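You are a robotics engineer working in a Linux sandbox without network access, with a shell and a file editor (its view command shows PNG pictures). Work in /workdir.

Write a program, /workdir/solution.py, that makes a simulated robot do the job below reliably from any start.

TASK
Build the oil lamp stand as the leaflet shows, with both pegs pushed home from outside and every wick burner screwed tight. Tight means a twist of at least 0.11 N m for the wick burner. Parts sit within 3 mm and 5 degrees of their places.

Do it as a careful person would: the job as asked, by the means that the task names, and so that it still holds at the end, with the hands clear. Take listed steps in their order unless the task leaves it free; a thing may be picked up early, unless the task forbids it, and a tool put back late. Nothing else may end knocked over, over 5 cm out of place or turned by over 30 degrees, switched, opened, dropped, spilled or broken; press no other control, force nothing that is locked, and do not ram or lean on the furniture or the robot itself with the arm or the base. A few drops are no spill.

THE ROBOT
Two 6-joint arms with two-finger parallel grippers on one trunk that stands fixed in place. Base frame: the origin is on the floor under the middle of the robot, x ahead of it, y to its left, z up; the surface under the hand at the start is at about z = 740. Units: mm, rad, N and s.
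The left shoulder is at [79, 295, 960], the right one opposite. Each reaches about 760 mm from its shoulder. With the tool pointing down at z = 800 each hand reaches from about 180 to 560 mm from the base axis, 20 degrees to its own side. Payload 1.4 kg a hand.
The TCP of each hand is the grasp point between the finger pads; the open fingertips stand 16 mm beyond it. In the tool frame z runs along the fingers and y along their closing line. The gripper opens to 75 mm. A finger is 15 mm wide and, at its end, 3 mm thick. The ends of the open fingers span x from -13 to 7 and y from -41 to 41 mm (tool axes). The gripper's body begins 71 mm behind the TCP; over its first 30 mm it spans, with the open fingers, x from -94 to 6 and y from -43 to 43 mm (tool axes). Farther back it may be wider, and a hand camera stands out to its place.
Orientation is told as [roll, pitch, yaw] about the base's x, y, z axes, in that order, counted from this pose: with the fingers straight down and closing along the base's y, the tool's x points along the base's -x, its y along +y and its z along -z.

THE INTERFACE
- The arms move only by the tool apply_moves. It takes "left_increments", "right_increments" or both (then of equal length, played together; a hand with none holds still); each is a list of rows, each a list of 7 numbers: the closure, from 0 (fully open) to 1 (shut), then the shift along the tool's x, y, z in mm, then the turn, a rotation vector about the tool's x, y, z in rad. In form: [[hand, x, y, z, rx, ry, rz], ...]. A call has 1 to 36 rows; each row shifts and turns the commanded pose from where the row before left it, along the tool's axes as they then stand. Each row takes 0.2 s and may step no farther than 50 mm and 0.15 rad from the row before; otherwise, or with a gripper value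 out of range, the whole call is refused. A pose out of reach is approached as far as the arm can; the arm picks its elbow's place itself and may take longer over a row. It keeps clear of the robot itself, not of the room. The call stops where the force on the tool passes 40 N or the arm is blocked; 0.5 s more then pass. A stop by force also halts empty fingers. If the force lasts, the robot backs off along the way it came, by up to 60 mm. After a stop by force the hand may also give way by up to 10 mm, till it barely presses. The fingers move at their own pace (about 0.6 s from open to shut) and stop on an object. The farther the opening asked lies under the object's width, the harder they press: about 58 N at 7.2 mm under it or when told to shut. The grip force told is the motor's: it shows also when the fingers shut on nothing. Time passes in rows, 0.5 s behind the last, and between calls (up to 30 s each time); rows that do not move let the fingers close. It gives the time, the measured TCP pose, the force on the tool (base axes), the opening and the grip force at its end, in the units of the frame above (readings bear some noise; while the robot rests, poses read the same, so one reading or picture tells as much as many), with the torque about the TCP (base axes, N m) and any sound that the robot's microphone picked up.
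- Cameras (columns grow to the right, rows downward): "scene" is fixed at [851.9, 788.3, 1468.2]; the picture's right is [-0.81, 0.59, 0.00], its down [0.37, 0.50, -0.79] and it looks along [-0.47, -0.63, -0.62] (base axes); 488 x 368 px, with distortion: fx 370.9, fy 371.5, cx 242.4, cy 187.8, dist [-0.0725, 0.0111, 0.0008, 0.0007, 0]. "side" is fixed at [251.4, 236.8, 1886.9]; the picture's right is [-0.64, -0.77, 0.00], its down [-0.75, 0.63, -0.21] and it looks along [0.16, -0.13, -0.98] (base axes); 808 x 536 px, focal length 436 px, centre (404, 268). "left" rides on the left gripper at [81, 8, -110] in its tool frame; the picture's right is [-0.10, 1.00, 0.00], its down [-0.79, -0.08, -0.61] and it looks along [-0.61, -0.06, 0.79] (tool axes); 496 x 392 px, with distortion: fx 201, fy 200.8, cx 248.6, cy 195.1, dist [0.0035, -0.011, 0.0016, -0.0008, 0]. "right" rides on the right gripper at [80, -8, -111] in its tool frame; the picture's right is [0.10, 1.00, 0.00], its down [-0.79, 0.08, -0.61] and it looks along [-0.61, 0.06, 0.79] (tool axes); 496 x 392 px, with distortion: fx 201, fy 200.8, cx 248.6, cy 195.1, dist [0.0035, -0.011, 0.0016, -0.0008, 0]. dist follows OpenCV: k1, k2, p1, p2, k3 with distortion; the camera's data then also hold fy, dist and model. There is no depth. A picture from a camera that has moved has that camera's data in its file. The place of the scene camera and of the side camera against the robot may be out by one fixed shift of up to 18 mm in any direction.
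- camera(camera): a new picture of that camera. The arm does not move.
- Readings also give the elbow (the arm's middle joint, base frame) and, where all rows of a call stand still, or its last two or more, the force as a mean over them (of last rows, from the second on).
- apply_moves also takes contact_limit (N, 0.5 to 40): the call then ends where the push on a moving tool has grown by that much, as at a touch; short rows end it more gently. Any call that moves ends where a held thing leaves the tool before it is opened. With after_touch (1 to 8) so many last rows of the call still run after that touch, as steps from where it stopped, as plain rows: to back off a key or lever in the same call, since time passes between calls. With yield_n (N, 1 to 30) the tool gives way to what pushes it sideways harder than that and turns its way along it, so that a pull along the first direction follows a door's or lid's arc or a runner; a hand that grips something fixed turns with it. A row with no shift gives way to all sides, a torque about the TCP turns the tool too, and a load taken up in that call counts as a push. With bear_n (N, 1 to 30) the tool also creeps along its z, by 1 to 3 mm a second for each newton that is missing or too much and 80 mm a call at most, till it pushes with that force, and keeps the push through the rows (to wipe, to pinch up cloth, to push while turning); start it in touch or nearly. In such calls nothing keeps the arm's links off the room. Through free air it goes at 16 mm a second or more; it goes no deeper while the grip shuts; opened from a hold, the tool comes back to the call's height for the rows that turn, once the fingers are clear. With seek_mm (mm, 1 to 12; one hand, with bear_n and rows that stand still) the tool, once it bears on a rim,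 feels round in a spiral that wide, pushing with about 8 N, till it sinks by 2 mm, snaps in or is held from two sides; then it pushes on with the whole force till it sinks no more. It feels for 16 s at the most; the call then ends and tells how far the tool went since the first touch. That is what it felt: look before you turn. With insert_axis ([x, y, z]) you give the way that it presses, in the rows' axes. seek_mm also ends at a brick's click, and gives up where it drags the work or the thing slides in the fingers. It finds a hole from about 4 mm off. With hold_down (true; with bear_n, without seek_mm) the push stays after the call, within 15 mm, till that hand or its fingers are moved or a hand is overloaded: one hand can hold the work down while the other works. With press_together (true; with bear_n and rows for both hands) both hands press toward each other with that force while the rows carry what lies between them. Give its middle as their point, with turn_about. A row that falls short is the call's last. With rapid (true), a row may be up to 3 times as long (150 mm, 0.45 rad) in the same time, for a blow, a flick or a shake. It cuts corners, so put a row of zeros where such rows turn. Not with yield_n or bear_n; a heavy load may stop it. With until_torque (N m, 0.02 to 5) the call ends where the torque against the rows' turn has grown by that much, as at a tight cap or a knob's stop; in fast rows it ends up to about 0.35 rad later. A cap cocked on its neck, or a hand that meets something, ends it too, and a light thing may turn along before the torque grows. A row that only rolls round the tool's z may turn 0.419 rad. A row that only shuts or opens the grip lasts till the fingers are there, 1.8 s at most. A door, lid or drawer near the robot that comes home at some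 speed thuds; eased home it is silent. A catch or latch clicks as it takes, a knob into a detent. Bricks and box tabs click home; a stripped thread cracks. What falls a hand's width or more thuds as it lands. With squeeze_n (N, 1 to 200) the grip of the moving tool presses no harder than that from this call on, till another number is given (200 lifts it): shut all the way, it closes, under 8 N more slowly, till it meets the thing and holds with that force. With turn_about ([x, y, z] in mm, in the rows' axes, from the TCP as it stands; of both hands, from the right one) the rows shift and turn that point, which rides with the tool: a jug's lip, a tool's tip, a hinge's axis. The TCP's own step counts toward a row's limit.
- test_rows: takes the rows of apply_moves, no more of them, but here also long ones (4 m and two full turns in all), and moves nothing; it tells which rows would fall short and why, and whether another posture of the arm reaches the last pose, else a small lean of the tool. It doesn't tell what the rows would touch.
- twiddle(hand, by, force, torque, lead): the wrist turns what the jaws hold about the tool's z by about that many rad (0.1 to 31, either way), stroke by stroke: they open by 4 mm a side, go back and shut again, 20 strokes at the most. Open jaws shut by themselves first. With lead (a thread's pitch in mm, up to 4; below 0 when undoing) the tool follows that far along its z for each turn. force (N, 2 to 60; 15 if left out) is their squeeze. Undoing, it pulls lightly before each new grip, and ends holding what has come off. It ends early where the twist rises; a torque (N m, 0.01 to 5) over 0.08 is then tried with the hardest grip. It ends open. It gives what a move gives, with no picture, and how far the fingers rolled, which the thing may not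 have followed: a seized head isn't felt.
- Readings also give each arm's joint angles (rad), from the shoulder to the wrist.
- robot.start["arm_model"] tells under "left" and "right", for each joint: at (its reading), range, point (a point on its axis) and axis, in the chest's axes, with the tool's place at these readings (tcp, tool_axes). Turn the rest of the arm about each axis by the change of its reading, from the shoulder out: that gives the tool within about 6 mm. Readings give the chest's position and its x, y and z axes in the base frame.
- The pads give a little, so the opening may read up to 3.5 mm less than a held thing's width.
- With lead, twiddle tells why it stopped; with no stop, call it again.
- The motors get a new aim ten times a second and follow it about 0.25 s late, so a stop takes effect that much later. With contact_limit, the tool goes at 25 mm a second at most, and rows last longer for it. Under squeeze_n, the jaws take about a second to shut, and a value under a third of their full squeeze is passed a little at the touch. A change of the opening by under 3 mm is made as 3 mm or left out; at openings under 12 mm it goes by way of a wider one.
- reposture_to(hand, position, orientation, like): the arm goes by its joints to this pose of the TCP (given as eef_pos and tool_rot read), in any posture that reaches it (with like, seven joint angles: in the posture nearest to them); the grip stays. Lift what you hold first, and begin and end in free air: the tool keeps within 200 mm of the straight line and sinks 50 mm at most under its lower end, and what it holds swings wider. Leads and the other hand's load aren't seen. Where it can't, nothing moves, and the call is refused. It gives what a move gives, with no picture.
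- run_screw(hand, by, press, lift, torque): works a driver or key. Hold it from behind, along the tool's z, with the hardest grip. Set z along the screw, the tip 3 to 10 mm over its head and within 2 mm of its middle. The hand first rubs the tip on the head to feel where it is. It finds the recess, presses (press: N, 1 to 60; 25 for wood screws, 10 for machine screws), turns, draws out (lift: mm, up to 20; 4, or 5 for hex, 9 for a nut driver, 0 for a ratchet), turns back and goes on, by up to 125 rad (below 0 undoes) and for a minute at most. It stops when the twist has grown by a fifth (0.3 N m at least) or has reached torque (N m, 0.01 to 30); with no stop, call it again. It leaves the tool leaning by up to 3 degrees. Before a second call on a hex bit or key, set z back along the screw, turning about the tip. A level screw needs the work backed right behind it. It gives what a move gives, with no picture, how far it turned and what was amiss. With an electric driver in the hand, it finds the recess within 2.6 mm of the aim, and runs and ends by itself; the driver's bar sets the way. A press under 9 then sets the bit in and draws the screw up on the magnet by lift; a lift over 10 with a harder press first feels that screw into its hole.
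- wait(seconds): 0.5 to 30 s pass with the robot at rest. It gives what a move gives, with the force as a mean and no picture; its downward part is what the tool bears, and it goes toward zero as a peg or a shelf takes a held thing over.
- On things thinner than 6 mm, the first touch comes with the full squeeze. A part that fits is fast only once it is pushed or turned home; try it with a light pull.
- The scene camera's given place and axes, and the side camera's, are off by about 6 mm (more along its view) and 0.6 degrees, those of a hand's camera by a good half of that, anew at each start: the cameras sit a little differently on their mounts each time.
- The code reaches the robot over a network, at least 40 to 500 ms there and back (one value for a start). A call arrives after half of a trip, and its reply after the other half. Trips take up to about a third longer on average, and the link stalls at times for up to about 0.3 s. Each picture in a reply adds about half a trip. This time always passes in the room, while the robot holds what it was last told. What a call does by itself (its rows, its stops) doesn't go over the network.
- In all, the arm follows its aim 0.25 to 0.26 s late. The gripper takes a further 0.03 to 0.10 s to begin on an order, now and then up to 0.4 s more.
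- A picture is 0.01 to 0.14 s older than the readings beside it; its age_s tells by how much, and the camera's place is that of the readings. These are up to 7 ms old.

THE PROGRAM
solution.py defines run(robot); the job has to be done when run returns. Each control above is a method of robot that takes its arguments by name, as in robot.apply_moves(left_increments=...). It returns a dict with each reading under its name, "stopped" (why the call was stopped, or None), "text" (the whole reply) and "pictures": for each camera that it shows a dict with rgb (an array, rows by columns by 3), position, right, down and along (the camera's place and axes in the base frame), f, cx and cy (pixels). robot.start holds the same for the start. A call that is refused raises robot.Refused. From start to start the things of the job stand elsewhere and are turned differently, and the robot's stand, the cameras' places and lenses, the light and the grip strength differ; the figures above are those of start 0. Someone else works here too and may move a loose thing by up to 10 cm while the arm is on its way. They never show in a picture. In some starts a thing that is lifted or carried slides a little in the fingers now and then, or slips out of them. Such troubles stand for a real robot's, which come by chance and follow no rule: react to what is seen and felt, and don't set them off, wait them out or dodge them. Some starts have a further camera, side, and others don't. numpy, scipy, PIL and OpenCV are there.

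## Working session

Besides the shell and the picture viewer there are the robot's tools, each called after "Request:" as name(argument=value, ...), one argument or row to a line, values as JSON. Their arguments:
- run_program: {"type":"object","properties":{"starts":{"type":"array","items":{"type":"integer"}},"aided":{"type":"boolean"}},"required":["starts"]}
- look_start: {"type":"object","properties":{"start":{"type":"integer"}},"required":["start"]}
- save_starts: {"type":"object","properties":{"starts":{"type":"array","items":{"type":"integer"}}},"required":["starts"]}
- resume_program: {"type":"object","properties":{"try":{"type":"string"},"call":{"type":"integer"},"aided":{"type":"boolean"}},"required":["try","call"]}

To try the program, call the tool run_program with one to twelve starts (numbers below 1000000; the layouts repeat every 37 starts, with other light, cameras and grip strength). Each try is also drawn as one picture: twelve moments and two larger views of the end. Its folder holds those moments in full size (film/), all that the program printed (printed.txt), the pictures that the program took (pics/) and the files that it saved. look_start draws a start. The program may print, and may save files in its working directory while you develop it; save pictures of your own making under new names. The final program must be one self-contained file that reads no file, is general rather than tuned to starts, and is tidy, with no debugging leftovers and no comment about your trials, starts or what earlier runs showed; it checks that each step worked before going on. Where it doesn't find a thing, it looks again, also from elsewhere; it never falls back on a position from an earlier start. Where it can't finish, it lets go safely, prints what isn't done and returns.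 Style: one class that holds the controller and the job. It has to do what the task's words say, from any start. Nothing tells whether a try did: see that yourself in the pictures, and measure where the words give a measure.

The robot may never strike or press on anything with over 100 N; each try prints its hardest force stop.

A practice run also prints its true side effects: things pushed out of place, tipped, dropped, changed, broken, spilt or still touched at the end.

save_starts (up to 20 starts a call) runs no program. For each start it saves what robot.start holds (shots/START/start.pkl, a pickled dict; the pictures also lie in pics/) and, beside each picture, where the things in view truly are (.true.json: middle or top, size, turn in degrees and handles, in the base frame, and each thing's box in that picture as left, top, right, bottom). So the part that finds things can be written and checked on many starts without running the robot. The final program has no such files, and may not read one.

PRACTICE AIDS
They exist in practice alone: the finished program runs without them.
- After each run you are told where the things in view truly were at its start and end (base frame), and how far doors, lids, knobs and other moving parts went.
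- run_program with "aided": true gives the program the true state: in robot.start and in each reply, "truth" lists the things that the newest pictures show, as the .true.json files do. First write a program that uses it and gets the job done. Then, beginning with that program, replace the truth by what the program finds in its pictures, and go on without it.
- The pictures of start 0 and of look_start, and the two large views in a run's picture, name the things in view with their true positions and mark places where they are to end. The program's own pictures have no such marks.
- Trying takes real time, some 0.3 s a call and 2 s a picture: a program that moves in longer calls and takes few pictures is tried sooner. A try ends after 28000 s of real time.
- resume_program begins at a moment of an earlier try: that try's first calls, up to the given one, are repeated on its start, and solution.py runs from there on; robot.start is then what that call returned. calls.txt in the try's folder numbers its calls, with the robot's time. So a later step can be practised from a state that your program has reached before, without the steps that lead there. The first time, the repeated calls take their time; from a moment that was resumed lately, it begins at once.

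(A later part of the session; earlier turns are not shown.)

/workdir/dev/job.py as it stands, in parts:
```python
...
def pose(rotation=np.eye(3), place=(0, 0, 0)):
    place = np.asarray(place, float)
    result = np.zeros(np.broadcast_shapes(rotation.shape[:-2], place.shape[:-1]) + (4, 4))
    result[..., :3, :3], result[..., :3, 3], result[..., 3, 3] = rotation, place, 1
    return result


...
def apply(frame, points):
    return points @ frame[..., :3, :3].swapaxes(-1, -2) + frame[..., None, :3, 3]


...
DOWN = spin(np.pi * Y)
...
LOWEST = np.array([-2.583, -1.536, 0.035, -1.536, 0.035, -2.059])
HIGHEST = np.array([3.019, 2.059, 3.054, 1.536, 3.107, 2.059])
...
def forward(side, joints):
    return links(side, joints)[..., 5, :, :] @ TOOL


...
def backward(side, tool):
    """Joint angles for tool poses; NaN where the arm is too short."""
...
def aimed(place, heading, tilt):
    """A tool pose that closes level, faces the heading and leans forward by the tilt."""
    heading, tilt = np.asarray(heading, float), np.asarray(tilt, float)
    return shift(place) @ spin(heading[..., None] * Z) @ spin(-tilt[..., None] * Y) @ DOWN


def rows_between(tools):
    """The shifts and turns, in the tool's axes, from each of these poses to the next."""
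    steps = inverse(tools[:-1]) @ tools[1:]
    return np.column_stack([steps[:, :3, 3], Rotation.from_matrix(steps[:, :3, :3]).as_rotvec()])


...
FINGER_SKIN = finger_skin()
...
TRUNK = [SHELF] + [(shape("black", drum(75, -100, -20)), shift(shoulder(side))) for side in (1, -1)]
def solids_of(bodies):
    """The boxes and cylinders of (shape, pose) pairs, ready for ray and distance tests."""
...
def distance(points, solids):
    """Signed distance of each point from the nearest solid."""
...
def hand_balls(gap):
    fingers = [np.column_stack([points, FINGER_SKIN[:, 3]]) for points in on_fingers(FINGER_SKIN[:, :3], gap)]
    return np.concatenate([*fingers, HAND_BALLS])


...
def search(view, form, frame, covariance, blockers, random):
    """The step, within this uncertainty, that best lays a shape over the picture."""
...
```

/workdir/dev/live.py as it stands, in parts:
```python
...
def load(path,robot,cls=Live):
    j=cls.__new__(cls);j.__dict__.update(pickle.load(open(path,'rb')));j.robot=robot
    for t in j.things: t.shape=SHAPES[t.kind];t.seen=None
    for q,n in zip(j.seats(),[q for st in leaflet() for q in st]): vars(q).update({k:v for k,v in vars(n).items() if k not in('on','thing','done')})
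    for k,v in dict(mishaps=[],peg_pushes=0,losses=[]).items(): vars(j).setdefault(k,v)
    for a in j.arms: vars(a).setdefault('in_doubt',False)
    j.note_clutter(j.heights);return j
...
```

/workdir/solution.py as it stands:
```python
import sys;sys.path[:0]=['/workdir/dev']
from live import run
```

```bash
cd /workdir && cat src/d_mov.py && cat dev/y.py && cat runs/029_start2/solution.py && head -50 runs/029_start2/ev.txt
```

```text
    # ------------------------------------------------------------ reach and clearance

    def other(self, arm):
        return self.arms[arm is self.arms[0]]

    def reach(self, arm, tools, spare=0.03):
        """The joint readings that truly put the tool at these poses; NaN where none do."""
        foot = arm.foot.frame @ shift(-shoulder(arm.side))
        true = backward(arm.side, inverse(foot) @ tools @ inverse(arm.tool.frame))
        joints = true - arm.offset.value - arm.play.value
        for _ in range(2):
            joints = joints + true - self.true_joints(arm, joints)
        inside = ((joints > LOWEST + spare) & (joints < HIGHEST - spare)).all(-1)
        return np.where((inside & (joints[..., 2] > 0.38 + 2 * spare))[..., None], joints, np.nan)

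    def frames(self, arm, joints):
        """The true displacement of the links, and the true pose of the tool."""
        foot = arm.foot.frame @ shift(-shoulder(arm.side))
        frames = foot @ links(arm.side, self.true_joints(arm, joints))
        return frames, frames[..., 5, :, :] @ TOOL @ arm.tool.frame

    def balls(self, arm, joints, gap, load=None):
        """Centres and radii of balls that cover the arm, and what it carries."""
        frames, tool = self.frames(arm, joints)
        hand = [hand_balls(gap)]
        if load:
            hand.append(np.pad(apply(load.frame, load.shape.skin), ((0, 0), (0, 1))))
        groups = [(tool, np.concatenate(hand))]
        groups += [(frames[..., index, :, :], rows) for index, rows in LINK_BALLS.items()]
        return (np.concatenate([apply(frame, rows[:, :3]) for frame, rows in groups], -2),
                np.concatenate([rows[:, 3] for _, rows in groups]))

    def bodies(self, *but):
        return [(thing.shape, self.where(thing)) for thing in self.things if thing not in but]

    def clearance(self, arm, joints, gap, solids, load=None):
        """For each posture, the least room between the arm and anything else."""
        centres, radii = self.balls(arm, joints, gap, load)
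        points, hand = centres.reshape(-1, 3), hand_balls(gap)
        room = np.minimum(distance(points, solids), points[:, 2] - TABLE + 2)
        room = np.minimum(room, sample(self.clutter, points))
        as_read = apply(forward(arm.side, joints), hand[:, :3])  # by this the robot guards itself
        guard = distance(as_read.reshape(-1, 3), solids_of(TRUNK)).reshape(as_read.shape[:-1])
        return np.minimum((room.reshape(centres.shape[:-1]) - radii).min(-1),
                          (guard - hand[:, 3]).min(-1))

    def limbs(self, arm, margin):
        """An arm as a few coarse bodies."""
        centres, radii = self.balls(arm, arm.joints, self.gap(arm))
        fingers = apply(self.where(arm.tool), np.array([[-20, 0, -35]]))[0]
        return [(Record(solids=[np.r_[centre, [radius + margin] * 3, 1]]), np.eye(4))
                for centre, radius in [*zip(centres, radii), (fingers, 30)] if radius > 15]

    def obstacles(self, arm):
        """All that a moving arm has to keep off: the things, the trunk and the other arm."""
        return solids_of(self.bodies(arm.load) + TRUNK + self.limbs(self.other(arm), 15))

    def route(self, arm, goal, gap):
        """Postures that lead the arm to a goal, clear of everything."""
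        solids, ends = self.obstacles(arm), np.array([arm.joints, goal])
        tools = self.frames(arm, ends)[1]
        inward = unit((shoulder(arm.side) - tools[:, :3, 3]) * [1, 1, 0])
        moves = [shift(up * Z + back * inward) @ tools
                 for up in (25, 60, 110, 170, 240) for back in (0, 50, 120, 200)]
        swings = self.random.uniform(*np.sort(ends[:, 0]) + [-0.3, 0.3], 40) * -arm.side
        places = shoulder(arm.side) + apply(spin(swings[:, None] * Z), self.random.uniform(
            [[220, 0, -60]], [[520, 0, 160]], (40, 1, 3)))[:, 0]
        moves.append(aimed(places, swings, self.random.uniform(0, 0.9, 40)))
        stops = self.reach(arm, np.concatenate(moves))
        stops = stops[np.isfinite(stops[:, 0])]
        margin = 22.0
        stops = np.concatenate([ends, stops[self.clearance(arm, stops, gap, solids, arm.load) > 8]])
        tight = np.minimum(self.clearance(arm, ends, gap, solids, arm.load) - 2, margin)
        costs = np.linalg.norm((stops[:, None] - stops) * SWEEP, axis=-1) + 15
        checked = {}
        for least in (margin, 8.0, 3.0):
            open_costs = costs.copy()
            for _ in range(120):
                before = csgraph.dijkstra(open_costs, indices=1, return_predecessors=True)[1]
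                if before[0] < 0:
                    break
                way = [0]
                while way[-1] != 1:
                    way.append(before[way[-1]])
                for leg in zip(way, way[1:]):
                    if leg not in checked:
                        postures = np.linspace(*stops[list(leg)], int(costs[leg] / 10) + 2)
                        away = np.linalg.norm((postures[:, None] - ends) * SWEEP, axis=-1)
                        checked[leg] = (self.clearance(arm, postures, gap, solids, arm.load),
                                        (tight + 0.15 * away).min(1))
                    room, allowed = checked[leg]
                    if (room < np.minimum(allowed, least)).any():
                        open_costs[leg] = open_costs[leg[::-1]] = np.inf
                        break
                else:
                    return stops[way]
        raise Setback("no clear way for the %s arm" % arm.name)

    # ------------------------------------------------------------ moving

    def read_pose(self, name):
        turn = Rotation.from_euler("xyz", self.reading[name + "_tool_rot"]).as_matrix()
        return pose(turn, self.reading[name + "_eef_pos"]) @ DOWN

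    def take(self, reply):
        self.reading = reply
        for arm in self.arms:
            joints = backward(arm.side, self.read_pose(arm.name))
            told = np.delete(reply[arm.name + "_joint angles"], 2)
            self.note_joints(arm, joints if np.abs(joints - told).max() < 0.003 else told)
        return reply

    def send(self, aims, **options):
        """Plays lists of commanded postures, one list for each arm that is to move.

        Gives the reason if the robot stopped on the way.
        """
        paths = [np.vstack([arm.aim, path]) for arm, path in aims]
        while True:
            rows = [rows_between(forward(arm.side, path)) for (arm, _), path in zip(aims, paths)]
            long = np.flatnonzero(np.max([np.linalg.norm(each.reshape(-1, 2, 3), axis=2) / [48, 0.145]
                                          for each in rows], (0, 2)) > 1)
            if not len(long):
                break
            paths = [np.insert(path, long + 1, (path[long] + path[long + 1]) / 2, 0) for path in paths]
        for first in range(0, len(rows[0]), 36):
            for (arm, _), path, each in zip(aims, paths, rows):
                options[arm.name + "_increments"] = [[arm.closure, *row]
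                                                     for row in each[first:first + 36].tolist()]
                arm.aim = path[:first + 37][-1]
            if reason := self.take(self.robot.apply_moves(**options))["stopped"]:
                for arm, _ in aims:
                    self.relax(arm)
                return reason
        return None

    def with_lead(self, arm, path):
        """Commands that make the joints follow a path although they stick."""
        pull, result = np.zeros(6), []
        for step, joints in zip(np.diff(path, axis=0, prepend=[arm.joints]), path):
            pull = np.clip(pull + step / 0.0012, -1, 1)
            result.append(joints + arm.lead.mean(0) + pull * (arm.lead[1] - arm.lead[0]) / 2)
        arm.pull = pull
        return np.clip(result, LOWEST + 0.003, HIGHEST - 0.003)

    def follow(self, ways, pace, learn=True):
        """Moves arms together along lists of postures, at so many mm a row at most."""
        lengths = np.max([np.linalg.norm(np.diff(way, axis=0) * SWEEP, axis=1) for _, way in ways], 0)
        marks = np.r_[0, np.cumsum(lengths + 1e-6)]
        time = np.linspace(0, 1, int(1.5 * marks[-1] / pace) + 3)[1:]
        share = np.r_[time * time * (3 - 2 * time), 1]
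        aims = [(arm, self.with_lead(arm, np.column_stack(
            [np.interp(share * marks[-1], marks, column) for column in np.transpose(way)])))
            for arm, way in ways]
        if reason := self.send(aims):
            raise Setback(reason)
        for arm, way in ways if learn else ():
            short = way[-1] - arm.joints
            if np.abs(short).max() > 0.014:
                self.relax(arm)
            else:
                arm.lead = arm.lead + short * (0.1 + 0.3 * np.array([arm.pull < -0.9, arm.pull > 0.9]))
                arm.lead = np.clip(arm.lead, [-2 * STICTION, 0 * STICTION], [0 * STICTION, 2 * STICTION])

    def relax(self, arm):
        """Commands the arm to be just where it is, after a call that changed its command."""
        arm.aim = arm.joints + arm.lead.mean(0)
        tool = forward(arm.side, arm.aim)
        self.take(self.robot.reposture_to(
            hand=arm.name, position=tool[:3, 3].tolist(), like=np.insert(arm.aim, 2, 0).tolist(),
            orientation=Rotation.from_matrix((tool @ DOWN)[:3, :3]).as_euler("xyz").tolist()))

    def through(self, arm, tools):
        """The present posture, and those that take the tool on through these poses."""
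        way = self.reach(arm, tools, spare=0.0)
        if np.isnan(way).any():
            raise Setback("out of the %s arm's reach" % arm.name)
        return np.vstack([arm.joints, way])

    def glide(self, arm, tool, pace=12.0, learn=True):
        self.follow([(arm, self.through(arm, between(self.where(arm.tool), tool)))], pace, learn)

    def travel(self, arm, tool, gap=None, alone=True):
        if alone:
            self.park(self.other(arm))
        arm.parked, goal = False, self.reach(arm, tool, spare=0.0)
        if np.isnan(goal).any():
            raise Setback("out of the %s arm's reach" % arm.name)
        cramped = gap and self.clearance(arm, arm.joints, gap, self.obstacles(arm)) < 4
        if gap is not None and not cramped:
            arm.closure = 1 - gap / OPENING
        self.follow([(arm, self.route(arm, goal, self.gap(arm) if gap is None or cramped else gap))], 35.0)
        if cramped:
            self.fingers([arm], gap)

    def park(self, arm):
        if not arm.parked:
            self.travel(arm, aimed([290, 430 * arm.side, 1000], 0.2 * arm.side, 0.15), OPENING, alone=False)
            arm.parked = True

    def miss(self, arm, tool, point=np.eye(4)):
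        """The step that a point on the tool still has to make for the tool to be at a pose."""
        return difference(tool @ point, self.where(arm.tool) @ point)

    def settle(self, arm, tool, tolerance, point=np.eye(4), tries=4):
        """Corrects the tool's pose till a point on it is within a tolerance; counts the moves."""
        for count in range(tries):
            if np.linalg.norm(self.miss(arm, tool, point) * [1, 1, 0.5, 25, 25, 25]) < tolerance:
                return count
            self.glide(arm, tool)
        return tries

    def fingers(self, arms, gap, **options):
        for arm in arms:
            arm.closure = float(np.clip(1 - gap / OPENING, 0, 1))
        self.send([(arm, [arm.aim] * 4) for arm in arms], **options)

    def loaded(self, arm, joints, wrench):
        """The command that makes the arm, in a posture, bear on something with a force and torque."""
        torques = wrench @ jacobian(arm.side, self.true_joints(arm, joints))
        bend = torques / STIFFNESS
        return joints + arm.lead.mean(0) + bend + np.clip(bend / 0.01, -1, 1) * STICTION

    def press(self, pushes):
        """Pushes with (arm, force, point) for a moment, and eases off again."""
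        aims = []
        for arm, force, point in pushes:
            wrench = np.r_[force, np.cross(point - self.where(arm.tool)[:3, 3], force)]
            aims.append((arm, [self.loaded(arm, arm.joints, share * wrench)
                               for share in (0.2, 0.4, 0.6, 0.8, 1, 1)]))
        self.send(aims)
        self.send([(arm, np.linspace(arm.aim, arm.joints + arm.lead.mean(0), 4)[1:])
                   for arm, _, _ in pushes])

from dry import *
def why(j,t,bodies,top=3):
    G=GRIPS[t.kind];tools=j.where(t)@SYMMETRIES[t.kind]@np.array([g.frame for g in G])[:,None];R=[]
    for a in j.arms:
        Q=j.reach(a,np.stack([tools,tools@shift(-18*Z),tools@shift(-STANDOFF*Z),shift(LIFT)@tools]));ok=np.isfinite(Q[...,0])
        print(' ',a.name,'reach by stage',ok.sum((1,2)),'all',ok.all(0).sum())
        for i,k in np.argwhere(ok.all(0)&(tools[...,2,2]<.1)):
            w=G[i].width;best=(99,)
            for st,gap in((0,min(w+18,75)),(0,w),(1,min(w+18,75)),(2,min(w+18,75)),(3,w)):
                c,r=j.balls(a,Q[st,i,k],gap)
                for n,d in(('trunk',distance(c,solids_of(TRUNK))),('things',distance(c,solids_of(bodies))),('table',c[:,2]-TABLE+2),('clutter',sample(j.clutter,c))):
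                    m=(d-r).argmin();best=min(best,(round(float((d-r)[m]),1),n,st,int(r[m]),F(c[m],0)))
            R.append((best,a.name[0],w,F(tools[i,k,:3,2],2),F(tools[i,k,:3,0],1),F(Q[0,i,k],2)))
    for x in sorted(R,reverse=True)[:top]: print('   ',str(x).replace('.0,',',').replace('.0]',']'))
if __name__=='__main__':
  for r,k,p in eval(sys.argv[1]):
    j=make(r);j.advance(j.steps[0]);t=min(kinds(j,k),key=lambda t:np.linalg.norm(j.where(t)[:2,3]-p));print(r,k,p);why(j,t,j.bodies(*j.loose(),*j.sure('rail')),2)
def near(j,a,q,gap,lim=15):
    C,R=j.balls(a,q,gap);T=j.frames(a,q)[1];o=[]
    for k,dd in [(t.kind,distance(C,solids_of([(t.shape,j.where(t))]))) for t in j.things]+[('trunk',distance(C,solids_of(TRUNK))),('clutter',sample(j.clutter,C))]:
        i=(dd-R).argmin()
        if dd[i]-R[i]<lim: o.append((k,F(dd[i]-R[i]),F(apply(inverse(T),C[i][None])[0],0)))
    return F(T[:3,3],0),F(T[:3,2],2),F(T[:3,0],2),F(q,2),o
import sys;sys.path[:0]=['/workdir/dev']
from live import *
import live
class H(Live):
    def build(s):
        l,r=s.arms;out=[]
        def shot_(name):
            p=s.picture(l);v=s.view(l,p);out.append((name,p,inverse(s.where(r.tool))@s.where(l.camera),s.gap(r)))
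        def go(a,T,gap=None):
            q=s.reach(a,T,spare=0.0)
            if np.isnan(q).any(): print('unreach',a.name,F(T[:3,3]));return False
            if gap is not None: a.closure=1-gap/75
            s.follow([(a,np.array([a.joints,q]))],35);s.glide(a,T);return True
        go(l,aimed([400,200,1100],-1.2,1.2))
        go(l,aimed([400,40,1050],-np.pi/2,1.35))
        for h in(0,90,-90):
            if go(r,aimed([400,-110,935],np.radians(h),0),36): shot_(f'h{h}')
            if h in(90,-90,0):
                s.fingers([r],0);shot_(f'h{h}s')
        go(r,aimed([400,-160,980],0,0),36)
        for t in(.8,1.5):
            if go(r,aimed([400,-70,960],np.pi/2,t),36): shot_(f't{t}')
        go(r,aimed([330,-400,980],0,0),36);go(l,aimed([400,200,1100],-1.2,1.2));go(l,aimed([330,330,980],0,0),36)
        B=[]
        def ok(T):
            T0=forward(1,l.aim);mid=shift([0,0,0])@T;mid=shift([330-T[0,3],0,0])@T
            o=s.robot.test_rows(left_increments=[[l.closure,*x] for x in rows_between(np.array([T0,mid,T])).tolist()]);return o['text']
        for y,z,h,t in [(y,z,0,t) for y in(230,380,410,440,470,500) for z,t in((770,0),(756,.17))]+[(230,z,0,0) for z in(700,720,740,760,780)]+[(230,756,h,0) for h in(-1.5,-1,-.5,.5,1,1.5)]+[(230,756,h,t) for h,t in((1.5,.5),(-1.5,.5),(0,-.3))]:
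            lo,hi=130,330;why=''
            for _ in range(7):
                x=(lo+hi)/2;tx=ok(aimed([x,y,z],h,t))
                if 'every row' in tx: hi=x
                else: lo=x;why=tx
            B.append((hi,y,z,h,t,why));s.ev(round(hi),y,z,h,t,why[:170].replace('\n',' '))
        pickle.dump(B,open('body.pkl','wb'))
        pickle.dump(out,open('hand.pkl','wb'))
    def finish(s): pass
def run(robot): live.run(robot,H)
 169  283.0 resumed /workdir/runs/026_start2/ck_169_283.00.pkl
 194  338.0   relax r follow [-9.0, -21.0, 4.0, 17.0, -18.0, -16.0]
 210  359.0 191 230 770 0 0 left hand would fall short: row 2 (row 2: the arm would meet the robot's body; short by 4.0 mm and 0.0 rad; no clear posture reaches the last pose from here; it does with
 217  359.0 285 230 756 0 0.17 left hand would fall short: row 2 (row 2: the arm would meet the robot's body; short by 4.0 mm and 0.0 rad; another posture of the arm reaches the last pose)
 224  359.0 182 380 770 0 0 left hand would fall short: row 2 (row 2: the arm would meet the robot's body; short by 4.0 mm and 0.0 rad; no clear posture reaches the last pose from here; it does with
 231  359.0 283 380 756 0 0.17 left hand would fall short: row 2 (row 2: the arm would meet the robot's body; short by 5.0 mm and 0.0 rad; no clear posture reaches the last pose from here; it does with
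 238  359.0 168 410 770 0 0 left hand would fall short: row 2 (row 2: the arm would meet the robot's body; short by 4.0 mm and 0.0 rad; no clear posture reaches the last pose from here; it does with
 245  359.0 283 410 756 0 0.17 left hand would fall short: row 2 (row 2: the arm would meet the robot's body; short by 5.0 mm and 0.0 rad; no clear posture reaches the last pose from here; it does with
 252  359.0 168 440 770 0 0 left hand would fall short: row 2 (row 2: the arm would meet the robot's body; short by 5.0 mm and 0.0 rad; no clear posture reaches the last pose from here; it does with
 259  359.0 182 440 756 0 0.17 left hand would fall short: row 2 (row 2: the arm would meet the robot's body; short by 3.0 mm and 0.0 rad; no clear posture reaches the last pose from here; it does with
 266  359.0 169 470 770 0 0 left hand would fall short: row 2 (row 2: the arm would meet the robot's body; short by 4.0 mm and 0.0 rad; no clear posture reaches the last pose from here; it does with
 273  359.0 180 470 756 0 0.17 left hand would fall short: row 2 (row 2: the arm would meet the robot's body; short by 4.0 mm and 0.0 rad; no clear posture reaches the last pose from here; it does with
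 280  359.0 132 500 770 0 0 
 287  359.0 132 500 756 0 0.17 
 294  359.0 263 230 700 0 0 left hand would fall short: row 2 (row 2: the arm would meet the robot's body; short by 4.0 mm and 0.0 rad; no clear posture reaches the last pose from here; it does with
 301  359.0 264 230 720 0 0 left hand would fall short: row 2 (row 2: the arm would meet the robot's body; short by 4.0 mm and 0.0 rad; no clear posture reaches the last pose from here; it does with
 308  359.0 260 230 740 0 0 left hand would fall short: row 2 (row 2: the arm would meet the robot's body; short by 4.0 mm and 0.0 rad; no clear posture reaches the last pose from here; it does with
 315  359.0 197 230 760 0 0 left hand would fall short: row 2 (row 2: the arm would meet the robot's body; short by 4.0 mm and 0.0 rad; no clear posture reaches the last pose from here; it does with
 322  359.0 183 230 780 0 0 left hand would fall short: row 2 (row 2: the arm would meet the robot's body; short by 5.0 mm and 0.0 rad; no clear posture reaches the last pose from here; it does with
 329  359.0 208 230 756 -1.5 0 left hand would fall short: row 2 (row 2: the arm would meet the robot's body; short by 4.0 mm and 0.0 rad; no clear posture reaches the last pose from here; it does with
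 336  359.0 202 230 756 -1 0 left hand would fall short: row 2 (row 2: the arm would meet the robot's body; short by 4.0 mm and 0.0 rad; no clear posture reaches the last pose from here; it does with
 343  359.0 189 230 756 -0.5 0 left hand would fall short: row 2 (row 2: the arm would meet the robot's body; short by 4.0 mm and 0.0 rad; no clear posture reaches the last pose from here; it does with
 350  359.0 186 230 756 0.5 0 left hand would fall short: row 2 (row 2: the arm would meet the robot's body; short by 4.0 mm and 0.0 rad; no clear posture reaches the last pose from here; it does with
 357  359.0 200 230 756 1 0 left hand would fall short: row 2 (row 2: the arm would meet the robot's body; short by 6.0 mm and 0.0 rad; no clear posture reaches the last pose from here; it does with
 364  359.0 207 230 756 1.5 0 left hand would fall short: row 2 (row 2: the arm would meet the robot's body; short by 4.0 mm and 0.0 rad; no clear posture reaches the last pose from here; it does with
 371  359.0 257 230 756 1.5 0.5 left hand would fall short: row 2 (row 2: joint 6 at its end (1 is at the shoulder); short by 7.0 mm and 0.0 rad; no clear posture reaches the last pose from here; it doe
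 378  359.0 208 230 756 -1.5 0.5 left hand would fall short: row 2 (row 2: the arm would meet the robot's body; short by 4.0 mm and 0.0 rad; no clear posture reaches the last pose from here; it does with
 385  359.0 157 230 756 0 -0.3 left hand would fall short: row 2 (row 2: the arm would meet the robot's body; short by 4.0 mm and 0.0 rad; no clear posture reaches the last pose from here; it does with
 385  359.0 END ['peg', 'peg', 'green', 'yellow', 'yellow', 'green', 'burner', 'burner', 'burner', 'burner', 'chimney', 'chimney', 'chimney', 'chimney', 'finial']
 385  359.0 CK 385
```

```bash
cd /workdir && cp solution.py dev/solution_dev.py && cat dev/solution_dev.py && cat > solution.py <<'EOF'
import sys;sys.path[:0]=['/workdir/dev']
from job import *
import pickle,re
def run(robot):
    rng=np.random.default_rng(int(abs(robot.start['left_eef_pos'][0])*10))
    B=[]
    for side,name in((1,'left'),(-1,'right')):
        rd=robot.start
        for gap in (75,36,16):
            rd=robot.apply_moves(**{name+'_increments':[[1-gap/75,0,0,0,0,0,0]]*4})
            T0=pose(Rotation.from_euler('xyz',rd[name+'_tool_rot']).as_matrix(),rd[name+'_eef_pos'])@DOWN
            n=0
            while n<45:
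                y=rng.uniform(-100,480)*side;z=rng.uniform(745,815);h=rng.uniform(-np.pi,np.pi);t=rng.uniform(-1.0,1.4)
                xs=np.arange(330,140,-10.)
                Q=backward(side,aimed(np.c_[xs,0*xs+y,0*xs+z],h+0*xs,t+0*xs))
                if not((Q>LOWEST+.03)&(Q<HIGHEST-.03)).all() or (Q[:,2]<.4).any(): continue
                q0=backward(side,T0);way=forward(side,np.linspace(q0,Q[0],12))
                T=aimed([130,y,z],h,t)
                rows=rows_between(np.concatenate([way,T[None]]))
                n+=1
                try: tx=robot.test_rows(**{name+'_increments':[[1-gap/75,*x] for x in rows.tolist()]})['text']
                except robot.Refused as e: tx='refused '+str(e)
                B.append((side,gap,y,z,h,t,tx))
    pickle.dump(B,open('body.pkl','wb'))
    print(len(B),B[0][-1][:200])
EOF
```

```text
import sys;sys.path[:0]=['/workdir/dev']
from live import run
```

Request:
run_program(
  starts=[27,2],
)

```text
start 27: the program ran to its end; ended at 90 s after 276 calls; force stops 0; side effects: none; picture: runs/032_start27/film.png
truly, at the start (base frame, mm): lamp stand base middle [401.0, -47.0, 755.0], turned -90.0 degrees; lamp rail middle [300.0, -20.0, 749.0], turned -92.0 degrees; stand post middle [316.0, 224.0, 796.0], turned -20.0 degrees; locking peg middle [212.0, -50.0, 748.0], turned -75.0 degrees; stand post middle [397.0, -314.0, 796.0], turned 55.0 degrees; locking peg middle [229.0, -229.0, 748.0], turned -103.0 degrees; green oil lamp middle [525.0, 415.0, 766.0], turned 46.0 degrees; glass chimney middle [283.0, 304.0, 771.0], turned -35.0 degrees; yellow oil lamp middle [458.0, 250.0, 766.0], turned 118.0 degrees; glass chimney middle [378.0, 328.0, 771.0], turned 41.0 degrees; yellow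 oil lamp middle [346.0, -500.0, 766.0], turned 47.0 degrees; glass chimney middle [622.0, -275.0, 771.0], turned 49.0 degrees; green oil lamp middle [332.0, -379.0, 766.0], turned 2.0 degrees; glass chimney middle [524.0, -120.0, 771.0], turned -1.0 degrees; crescent finial middle [288.0, -270.0, 828.0], turned -131.0 degrees; wick burner middle [404.0, 445.0, 757.0], turned -91.0 degrees
truly, at the end (base frame, mm): lamp stand base middle [401.0, -47.0, 755.0], turned -90.0 degrees; lamp rail middle [300.0, -20.0, 749.0], turned -92.0 degrees; stand post middle [316.0, 224.0, 796.0], turned -20.0 degrees; locking peg middle [212.0, -50.0, 748.0], turned -75.0 degrees; stand post middle [397.0, -314.0, 796.0], turned 55.0 degrees; locking peg middle [229.0, -229.0, 748.0], turned -103.0 degrees; green oil lamp middle [525.0, 415.0, 766.0], turned 46.0 degrees; glass chimney middle [283.0, 304.0, 771.0], turned -35.0 degrees; yellow oil lamp middle [458.0, 250.0, 766.0], turned 118.0 degrees; glass chimney middle [378.0, 328.0, 771.0], turned 41.0 degrees; yellow oil lamp middle [346.0, -500.0, 766.0], turned 47.0 degrees; glass chimney middle [622.0, -275.0, 771.0], turned 49.0 degrees; green oil lamp middle [332.0, -379.0, 766.0], turned 2.0 degrees; glass chimney middle [524.0, -120.0, 771.0], turned -1.0 degrees; crescent finial middle [288.0, -270.0, 828.0], turned -131.0 degrees; wick burner middle [404.0, 445.0, 757.0], turned -91.0 degrees
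270 left hand would fall short: row 12 (row 12: the arm would meet the robot's body; short by 148.0 mm and 0.0 rad; no clear posture reaches the last pose from here)

start 2: the program ran to its end; ended at 26 s after 276 calls; force stops 0; side effects: none; picture: runs/032_start2/film.png
truly, at the start (base frame, mm): lamp stand base middle [456.0, -8.0, 755.0], turned -88.0 degrees; lamp rail middle [327.0, 12.0, 749.0], turned -87.0 degrees; stand post middle [567.0, 16.0, 796.0], turned -144.0 degrees; locking peg middle [244.0, 170.0, 748.0], turned -94.0 degrees; stand post middle [299.0, -338.0, 796.0], turned -166.0 degrees; locking peg middle [238.0, -9.0, 748.0], turned -83.0 degrees; green oil lamp middle [456.0, 414.0, 766.0], turned 78.0 degrees; glass chimney middle [556.0, 177.0, 771.0], turned 41.0 degrees; yellow oil lamp middle [600.0, 300.0, 766.0], turned -78.0 degrees; glass chimney middle [314.0, 494.0, 771.0], turned 32.0 degrees; yellow oil lamp middle [365.0, -288.0, 766.0], turned 89.0 degrees; glass chimney middle [607.0, -313.0, 771.0], turned 3.0 degrees; green oil lamp middle [407.0, -467.0, 766.0], turned -136.0 degrees; glass chimney middle [434.0, -355.0, 771.0], turned -17.0 degrees; crescent finial middle [274.0, -418.0, 828.0], turned 94.0 degrees; wick burner middle [353.0, 334.0, 757.0], turned 103.0 degrees
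truly, at the end (base frame, mm): lamp stand base middle [456.0, -8.0, 755.0], turned -88.0 degrees; lamp rail middle [327.0, 12.0, 749.0], turned -87.0 degrees; stand post middle [567.0, 16.0, 796.0], turned -144.0 degrees; locking peg middle [244.0, 170.0, 748.0], turned -94.0 degrees; stand post middle [299.0, -338.0, 796.0], turned -166.0 degrees; locking peg middle [238.0, -9.0, 748.0], turned -83.0 degrees; green oil lamp middle [456.0, 414.0, 766.0], turned 78.0 degrees; glass chimney middle [556.0, 177.0, 771.0], turned 41.0 degrees; yellow oil lamp middle [600.0, 300.0, 766.0], turned -78.0 degrees; glass chimney middle [314.0, 494.0, 771.0], turned 32.0 degrees; yellow oil lamp middle [365.0, -288.0, 766.0], turned 89.0 degrees; glass chimney middle [607.0, -313.0, 771.0], turned 3.0 degrees; green oil lamp middle [407.0, -467.0, 766.0], turned -136.0 degrees; glass chimney middle [434.0, -355.0, 771.0], turned -17.0 degrees; crescent finial middle [274.0, -418.0, 828.0], turned 94.0 degrees; wick burner middle [353.0, 334.0, 757.0], turned 103.0 degrees
270 left hand would fall short: row 12 (row 12: the arm would meet the robot's body; short by 161.0 mm and 0.0 rad; no clear posture reaches the last pose from here)
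```

```bash
cd /workdir && cp dev/solution_dev.py solution.py && cat > dev/g1.py <<'EOF'
from job import *
import pickle,re,collections
D=[]
cnt=collections.Counter()
for r in('032_start27','032_start2'):
    for side,gap,y,z,h,t,tx in pickle.load(open(f'/workdir/runs/{r}/body.pkl','rb')):
        m=re.search(r'fall short: rows? ([\d, -]+).*?row (\d+): ([^;]*); short by ([\d.]+) mm',tx)
        if not m: cnt[tx[:50]]+=1; 
        if 'every row' in tx: D.append((side,gap,y,z,h,t,130,0)); continue
        if not m: continue
        cnt[m.group(1)[:6],m.group(3)]+=1
        if m.group(1).strip()=='12' and 'body' in m.group(3): D.append((side,gap,y,z,h,t,130+float(m.group(4)),1))
print(cnt.most_common(12));D=np.array(D);pickle.dump(D,open('/workdir/v/body.pkl','wb'))
S=solids_of(TRUNK)
rows=[]
for side,gap,y,z,h,t,x,hit in D:
    T=aimed([x,y,z],h,t);b=hand_balls(gap);P=apply(T,b[:,:3]);d=distance(P,S)-b[:,3];i=d.argmin()
    rows.append((d[i],i,hit,*b[i],*P[i],gap))
R=np.array(rows);H=R[R[:,2]==1]
print(len(H),np.percentile(H[:,0],[0,5,25,50,75,95,100]).round(1))
nf=2*len(FINGER_SKIN)
grp=lambda i:'finger' if i<nf else 'body' if i<nf+20 else 'cyl' if i<nf+24 else 'stalk' if i<nf+29 else 'rear' if i==nf+29 else 'cam'
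for g in('finger','body','cyl','stalk','rear','cam'):
    m=np.array([grp(i)==g for i in H[:,1]])
    if m.any(): print(g,m.sum(),np.percentile(H[m,0],[0,5,25,50,75,95,100]).round(1))
N=R[R[:,2]==0];print('free',len(N),np.sort(N[:,0])[:10].round(1))
EOF
./py dev/g1.py
```

```text
[(('12 ', "the arm would meet the robot's body"), 473), (('10, 11', 'the arm would meet the other arm'), 10), ('every row is in reach', 9), (('7, 8, ', 'the arm would meet the other arm'), 9), (('12 ', 'the arm would meet the other arm'), 8), (('5, 6, ', 'the arm would meet the other arm'), 7), (('9, 10,', 'the arm would meet the other arm'), 6), (('8, 9, ', 'the arm would meet the other arm'), 6), (('6, 7, ', 'the arm would meet the other arm'), 5), (('11, 12', 'the arm would meet the other arm'), 4), (('11, 12', "the arm would meet the robot's body"), 3)]
473 [-34.7 -16.8  -8.2  -6.5  -4.9  -0.4   5.3]
finger 255 [-9.3 -8.1 -6.7 -5.9 -4.5 -0.2  5.3]
body 84 [-14.7 -13.4 -10.4  -7.6  -6.2  -2.7   0.6]
cyl 31 [-13.6 -12.3 -10.4  -9.1  -7.2  -4.1  -2.6]
stalk 6 [-11.  -10.4  -8.4  -7.3  -6.   -4.1  -3.5]
rear 1 [-4.9 -4.9 -4.9 -4.9 -4.9 -4.9 -4.9]
cam 96 [-34.7 -26.5 -16.8  -9.7  -3.8   0.5   5. ]
free 9 [ 1.4  2.2  5.7  6.2  8.2 14.5 21.8 31.1 46.6]
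```

```bash
cd /workdir && cat > dev/g2.py <<'EOF'
from job import *
import pickle
from scipy.optimize import least_squares
D=pickle.load(open('/workdir/v/body.pkl','rb'));D=D[D[:,7]==1]
T=aimed(np.c_[D[:,6],D[:,2],D[:,3]],D[:,4],D[:,5])
nf=2*len(FINGER_SKIN)
B=np.array([hand_balls(g) for g in D[:,1]])
g=np.array([0]*nf+[1]*20+[2]*4+[3]*5+[4]+[5]*2)
def box(P,f,w,lo,hi):
    d=np.stack([P[...,0]-f,np.abs(P[...,1])-w,np.maximum(lo-P[...,2],P[...,2]-hi)],-1)
    return np.linalg.norm(np.maximum(d,0),axis=-1)+np.minimum(d.max(-1),0)
def dist(p,full=False):
    b=B.copy();b[:,g==5,0]+=p[10];b[:,g==5,2]+=p[11];b[:,g==5,1]=b[:,g==5,1]*p[12]+p[13]*D[:,:1]
    P=apply(T,b[...,:3]);d=box(P,*p[:4])-b[...,3]-np.r_[p[4:10]][g]
    return (d,P) if full else d.min(1)
p0=np.r_[170,427,790,863,np.zeros(6),0,0,1,0]
r=least_squares(lambda p:np.r_[dist(p),.05*(p-p0)],p0,loss='soft_l1',f_scale=1.5);p=r.x;print(p.round(1))
d,P=dist(p,True);i=d.argmin(1);m=d.min(1)
for k in range(6):
    s=g[i]==k
    if s.any(): print(k,s.sum(),np.percentile(m[s],[0,5,25,50,75,95,100]).round(1))
for j in np.r_[np.argsort(m)[:10],np.argsort(m)[-10:]]: print(round(m[j],1),g[i[j]],B[j,i[j]].round(0),P[j,i[j]].round(0),D[j,:6].round(1))
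EOF
./py dev/g2.py
```

```text
[ 1.643e+02  4.287e+02  7.900e+02  8.606e+02 -5.000e-01 -2.700e+00
 -2.500e+00 -8.000e-01  1.000e-01  8.000e-01  2.000e+00 -1.600e+00
  0.000e+00  3.000e+00]
0 291 [-3.1 -2.  -0.7 -0.1  1.   4.5 17. ]
1 68 [-6.3 -5.1 -2.7 -0.4  1.2  3.6  5.6]
2 25 [-5.  -4.1 -2.2 -1.3  0.   2.7  3.3]
3 7 [-4.5 -4.2 -3.4 -3.1 -1.1  1.4  2. ]
4 2 [-1.1 -1.  -0.6 -0.2  0.3  0.7  0.7]
5 80 [-9.2 -7.6 -4.3 -1.2  2.2  7.7 46.4]
-9.2 5 [  79.   -8. -116.   18.] [123. 318. 870.] [ 1.000e+00  3.600e+01  2.728e+02  7.529e+02 -5.000e-01  0.000e+00]
-9.1 5 [  79.   -8. -116.   18.] [167. 438. 854.] [ 1.000e+00  3.600e+01  3.900e+02  7.768e+02 -4.000e-01  4.000e-01]
-8.8 5 [  79.    8. -116.   18.] [165.  17. 780.] [-1.000e+00  7.500e+01  3.680e+01  7.675e+02  1.000e-01  9.000e-01]
-7.8 5 [  79.    8. -116.   18.] [175. -91. 823.] [-1.000e+00  3.600e+01  3.390e+01  7.839e+02  1.100e+00  7.000e-01]
-7.6 5 [  79.    8. -116.   18.] [ 176. -429.  858.] [-1.000e+00  7.500e+01 -3.499e+02  7.987e+02  6.000e-01  5.000e-01]
-7.2 5 [  79.    8. -116.   18.] [ 176. -250.  836.] [-1.000e+00  3.600e+01 -1.234e+02  7.842e+02  1.200e+00  6.000e-01]
-7.1 5 [  79.    8. -116.   18.] [ 176. -164.  819.] [-1.00e+00  3.60e+01 -4.87e+01  7.51e+02  1.10e+00  5.00e-01]
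-7.0 5 [  79.    8. -116.   18.] [ 167. -112.  872.] [-1.000e+00  7.500e+01 -1.017e+02  8.040e+02  1.000e-01  5.000e-01]
-7.0 5 [  79.   -8. -116.   18.] [176. 250. 842.] [ 1.000e+00  7.500e+01  1.435e+02  7.664e+02 -1.000e+00  4.000e-01]
-6.6 5 [  79.    8. -116.   18.] [173. 298. 869.] [1.000e+00 7.500e+01 3.392e+02 7.689e+02 5.000e-01 2.000e-01]
6.8 5 [  79.    8. -116.   18.] [190. 376. 850.] [1.000e+00 7.500e+01 4.201e+02 7.595e+02 4.000e-01 3.000e-01]
7.5 5 [  79.   -8. -116.   18.] [ 191. -143.  849.] [-1.000e+00  3.600e+01 -2.176e+02  7.457e+02 -9.000e-01  2.000e-01]
7.8 0 [-38. -62. -63.   0.] [ 171. -432.  790.] [  -1.    75.  -477.7  772.8   -2.9   -0.8]
9.2 0 [  6.  38. -51.   0.] [121. 437. 860.] [1.000e+00 7.500e+01 4.475e+02 8.145e+02 1.200e+00 4.000e-01]
11.0 5 [  79.   -8. -116.   18.] [101. 380. 890.] [1.000e+00 7.500e+01 3.872e+02 7.950e+02 1.000e-01 2.000e-01]
11.0 5 [  79.   -8. -116.   18.] [105. 378. 890.] [1.000e+00 7.500e+01 4.234e+02 8.033e+02 4.000e-01 3.000e-01]
11.2 0 [  6.  33. -51.   0.] [ 175. -268.  842.] [-1.000e+00  1.600e+01 -2.989e+02  7.903e+02  3.000e-01 -1.000e-01]
17.0 0 [  6. -25. -11.   0.] [ 181. -306.  789.] [-1.000e+00  3.600e+01 -2.809e+02  7.772e+02 -0.000e+00 -1.000e-01]
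36.5 5 [  79.   -8. -116.   18.] [ 132. -294.  916.] [-1.000e+00  1.600e+01 -3.019e+02  8.122e+02 -1.000e-01  2.000e-01]
46.4 5 [  79.   -8. -116.   18.] [ 140. -286.  926.] [  -1.    16.  -285.6  806.3   -0.    -0. ]
```

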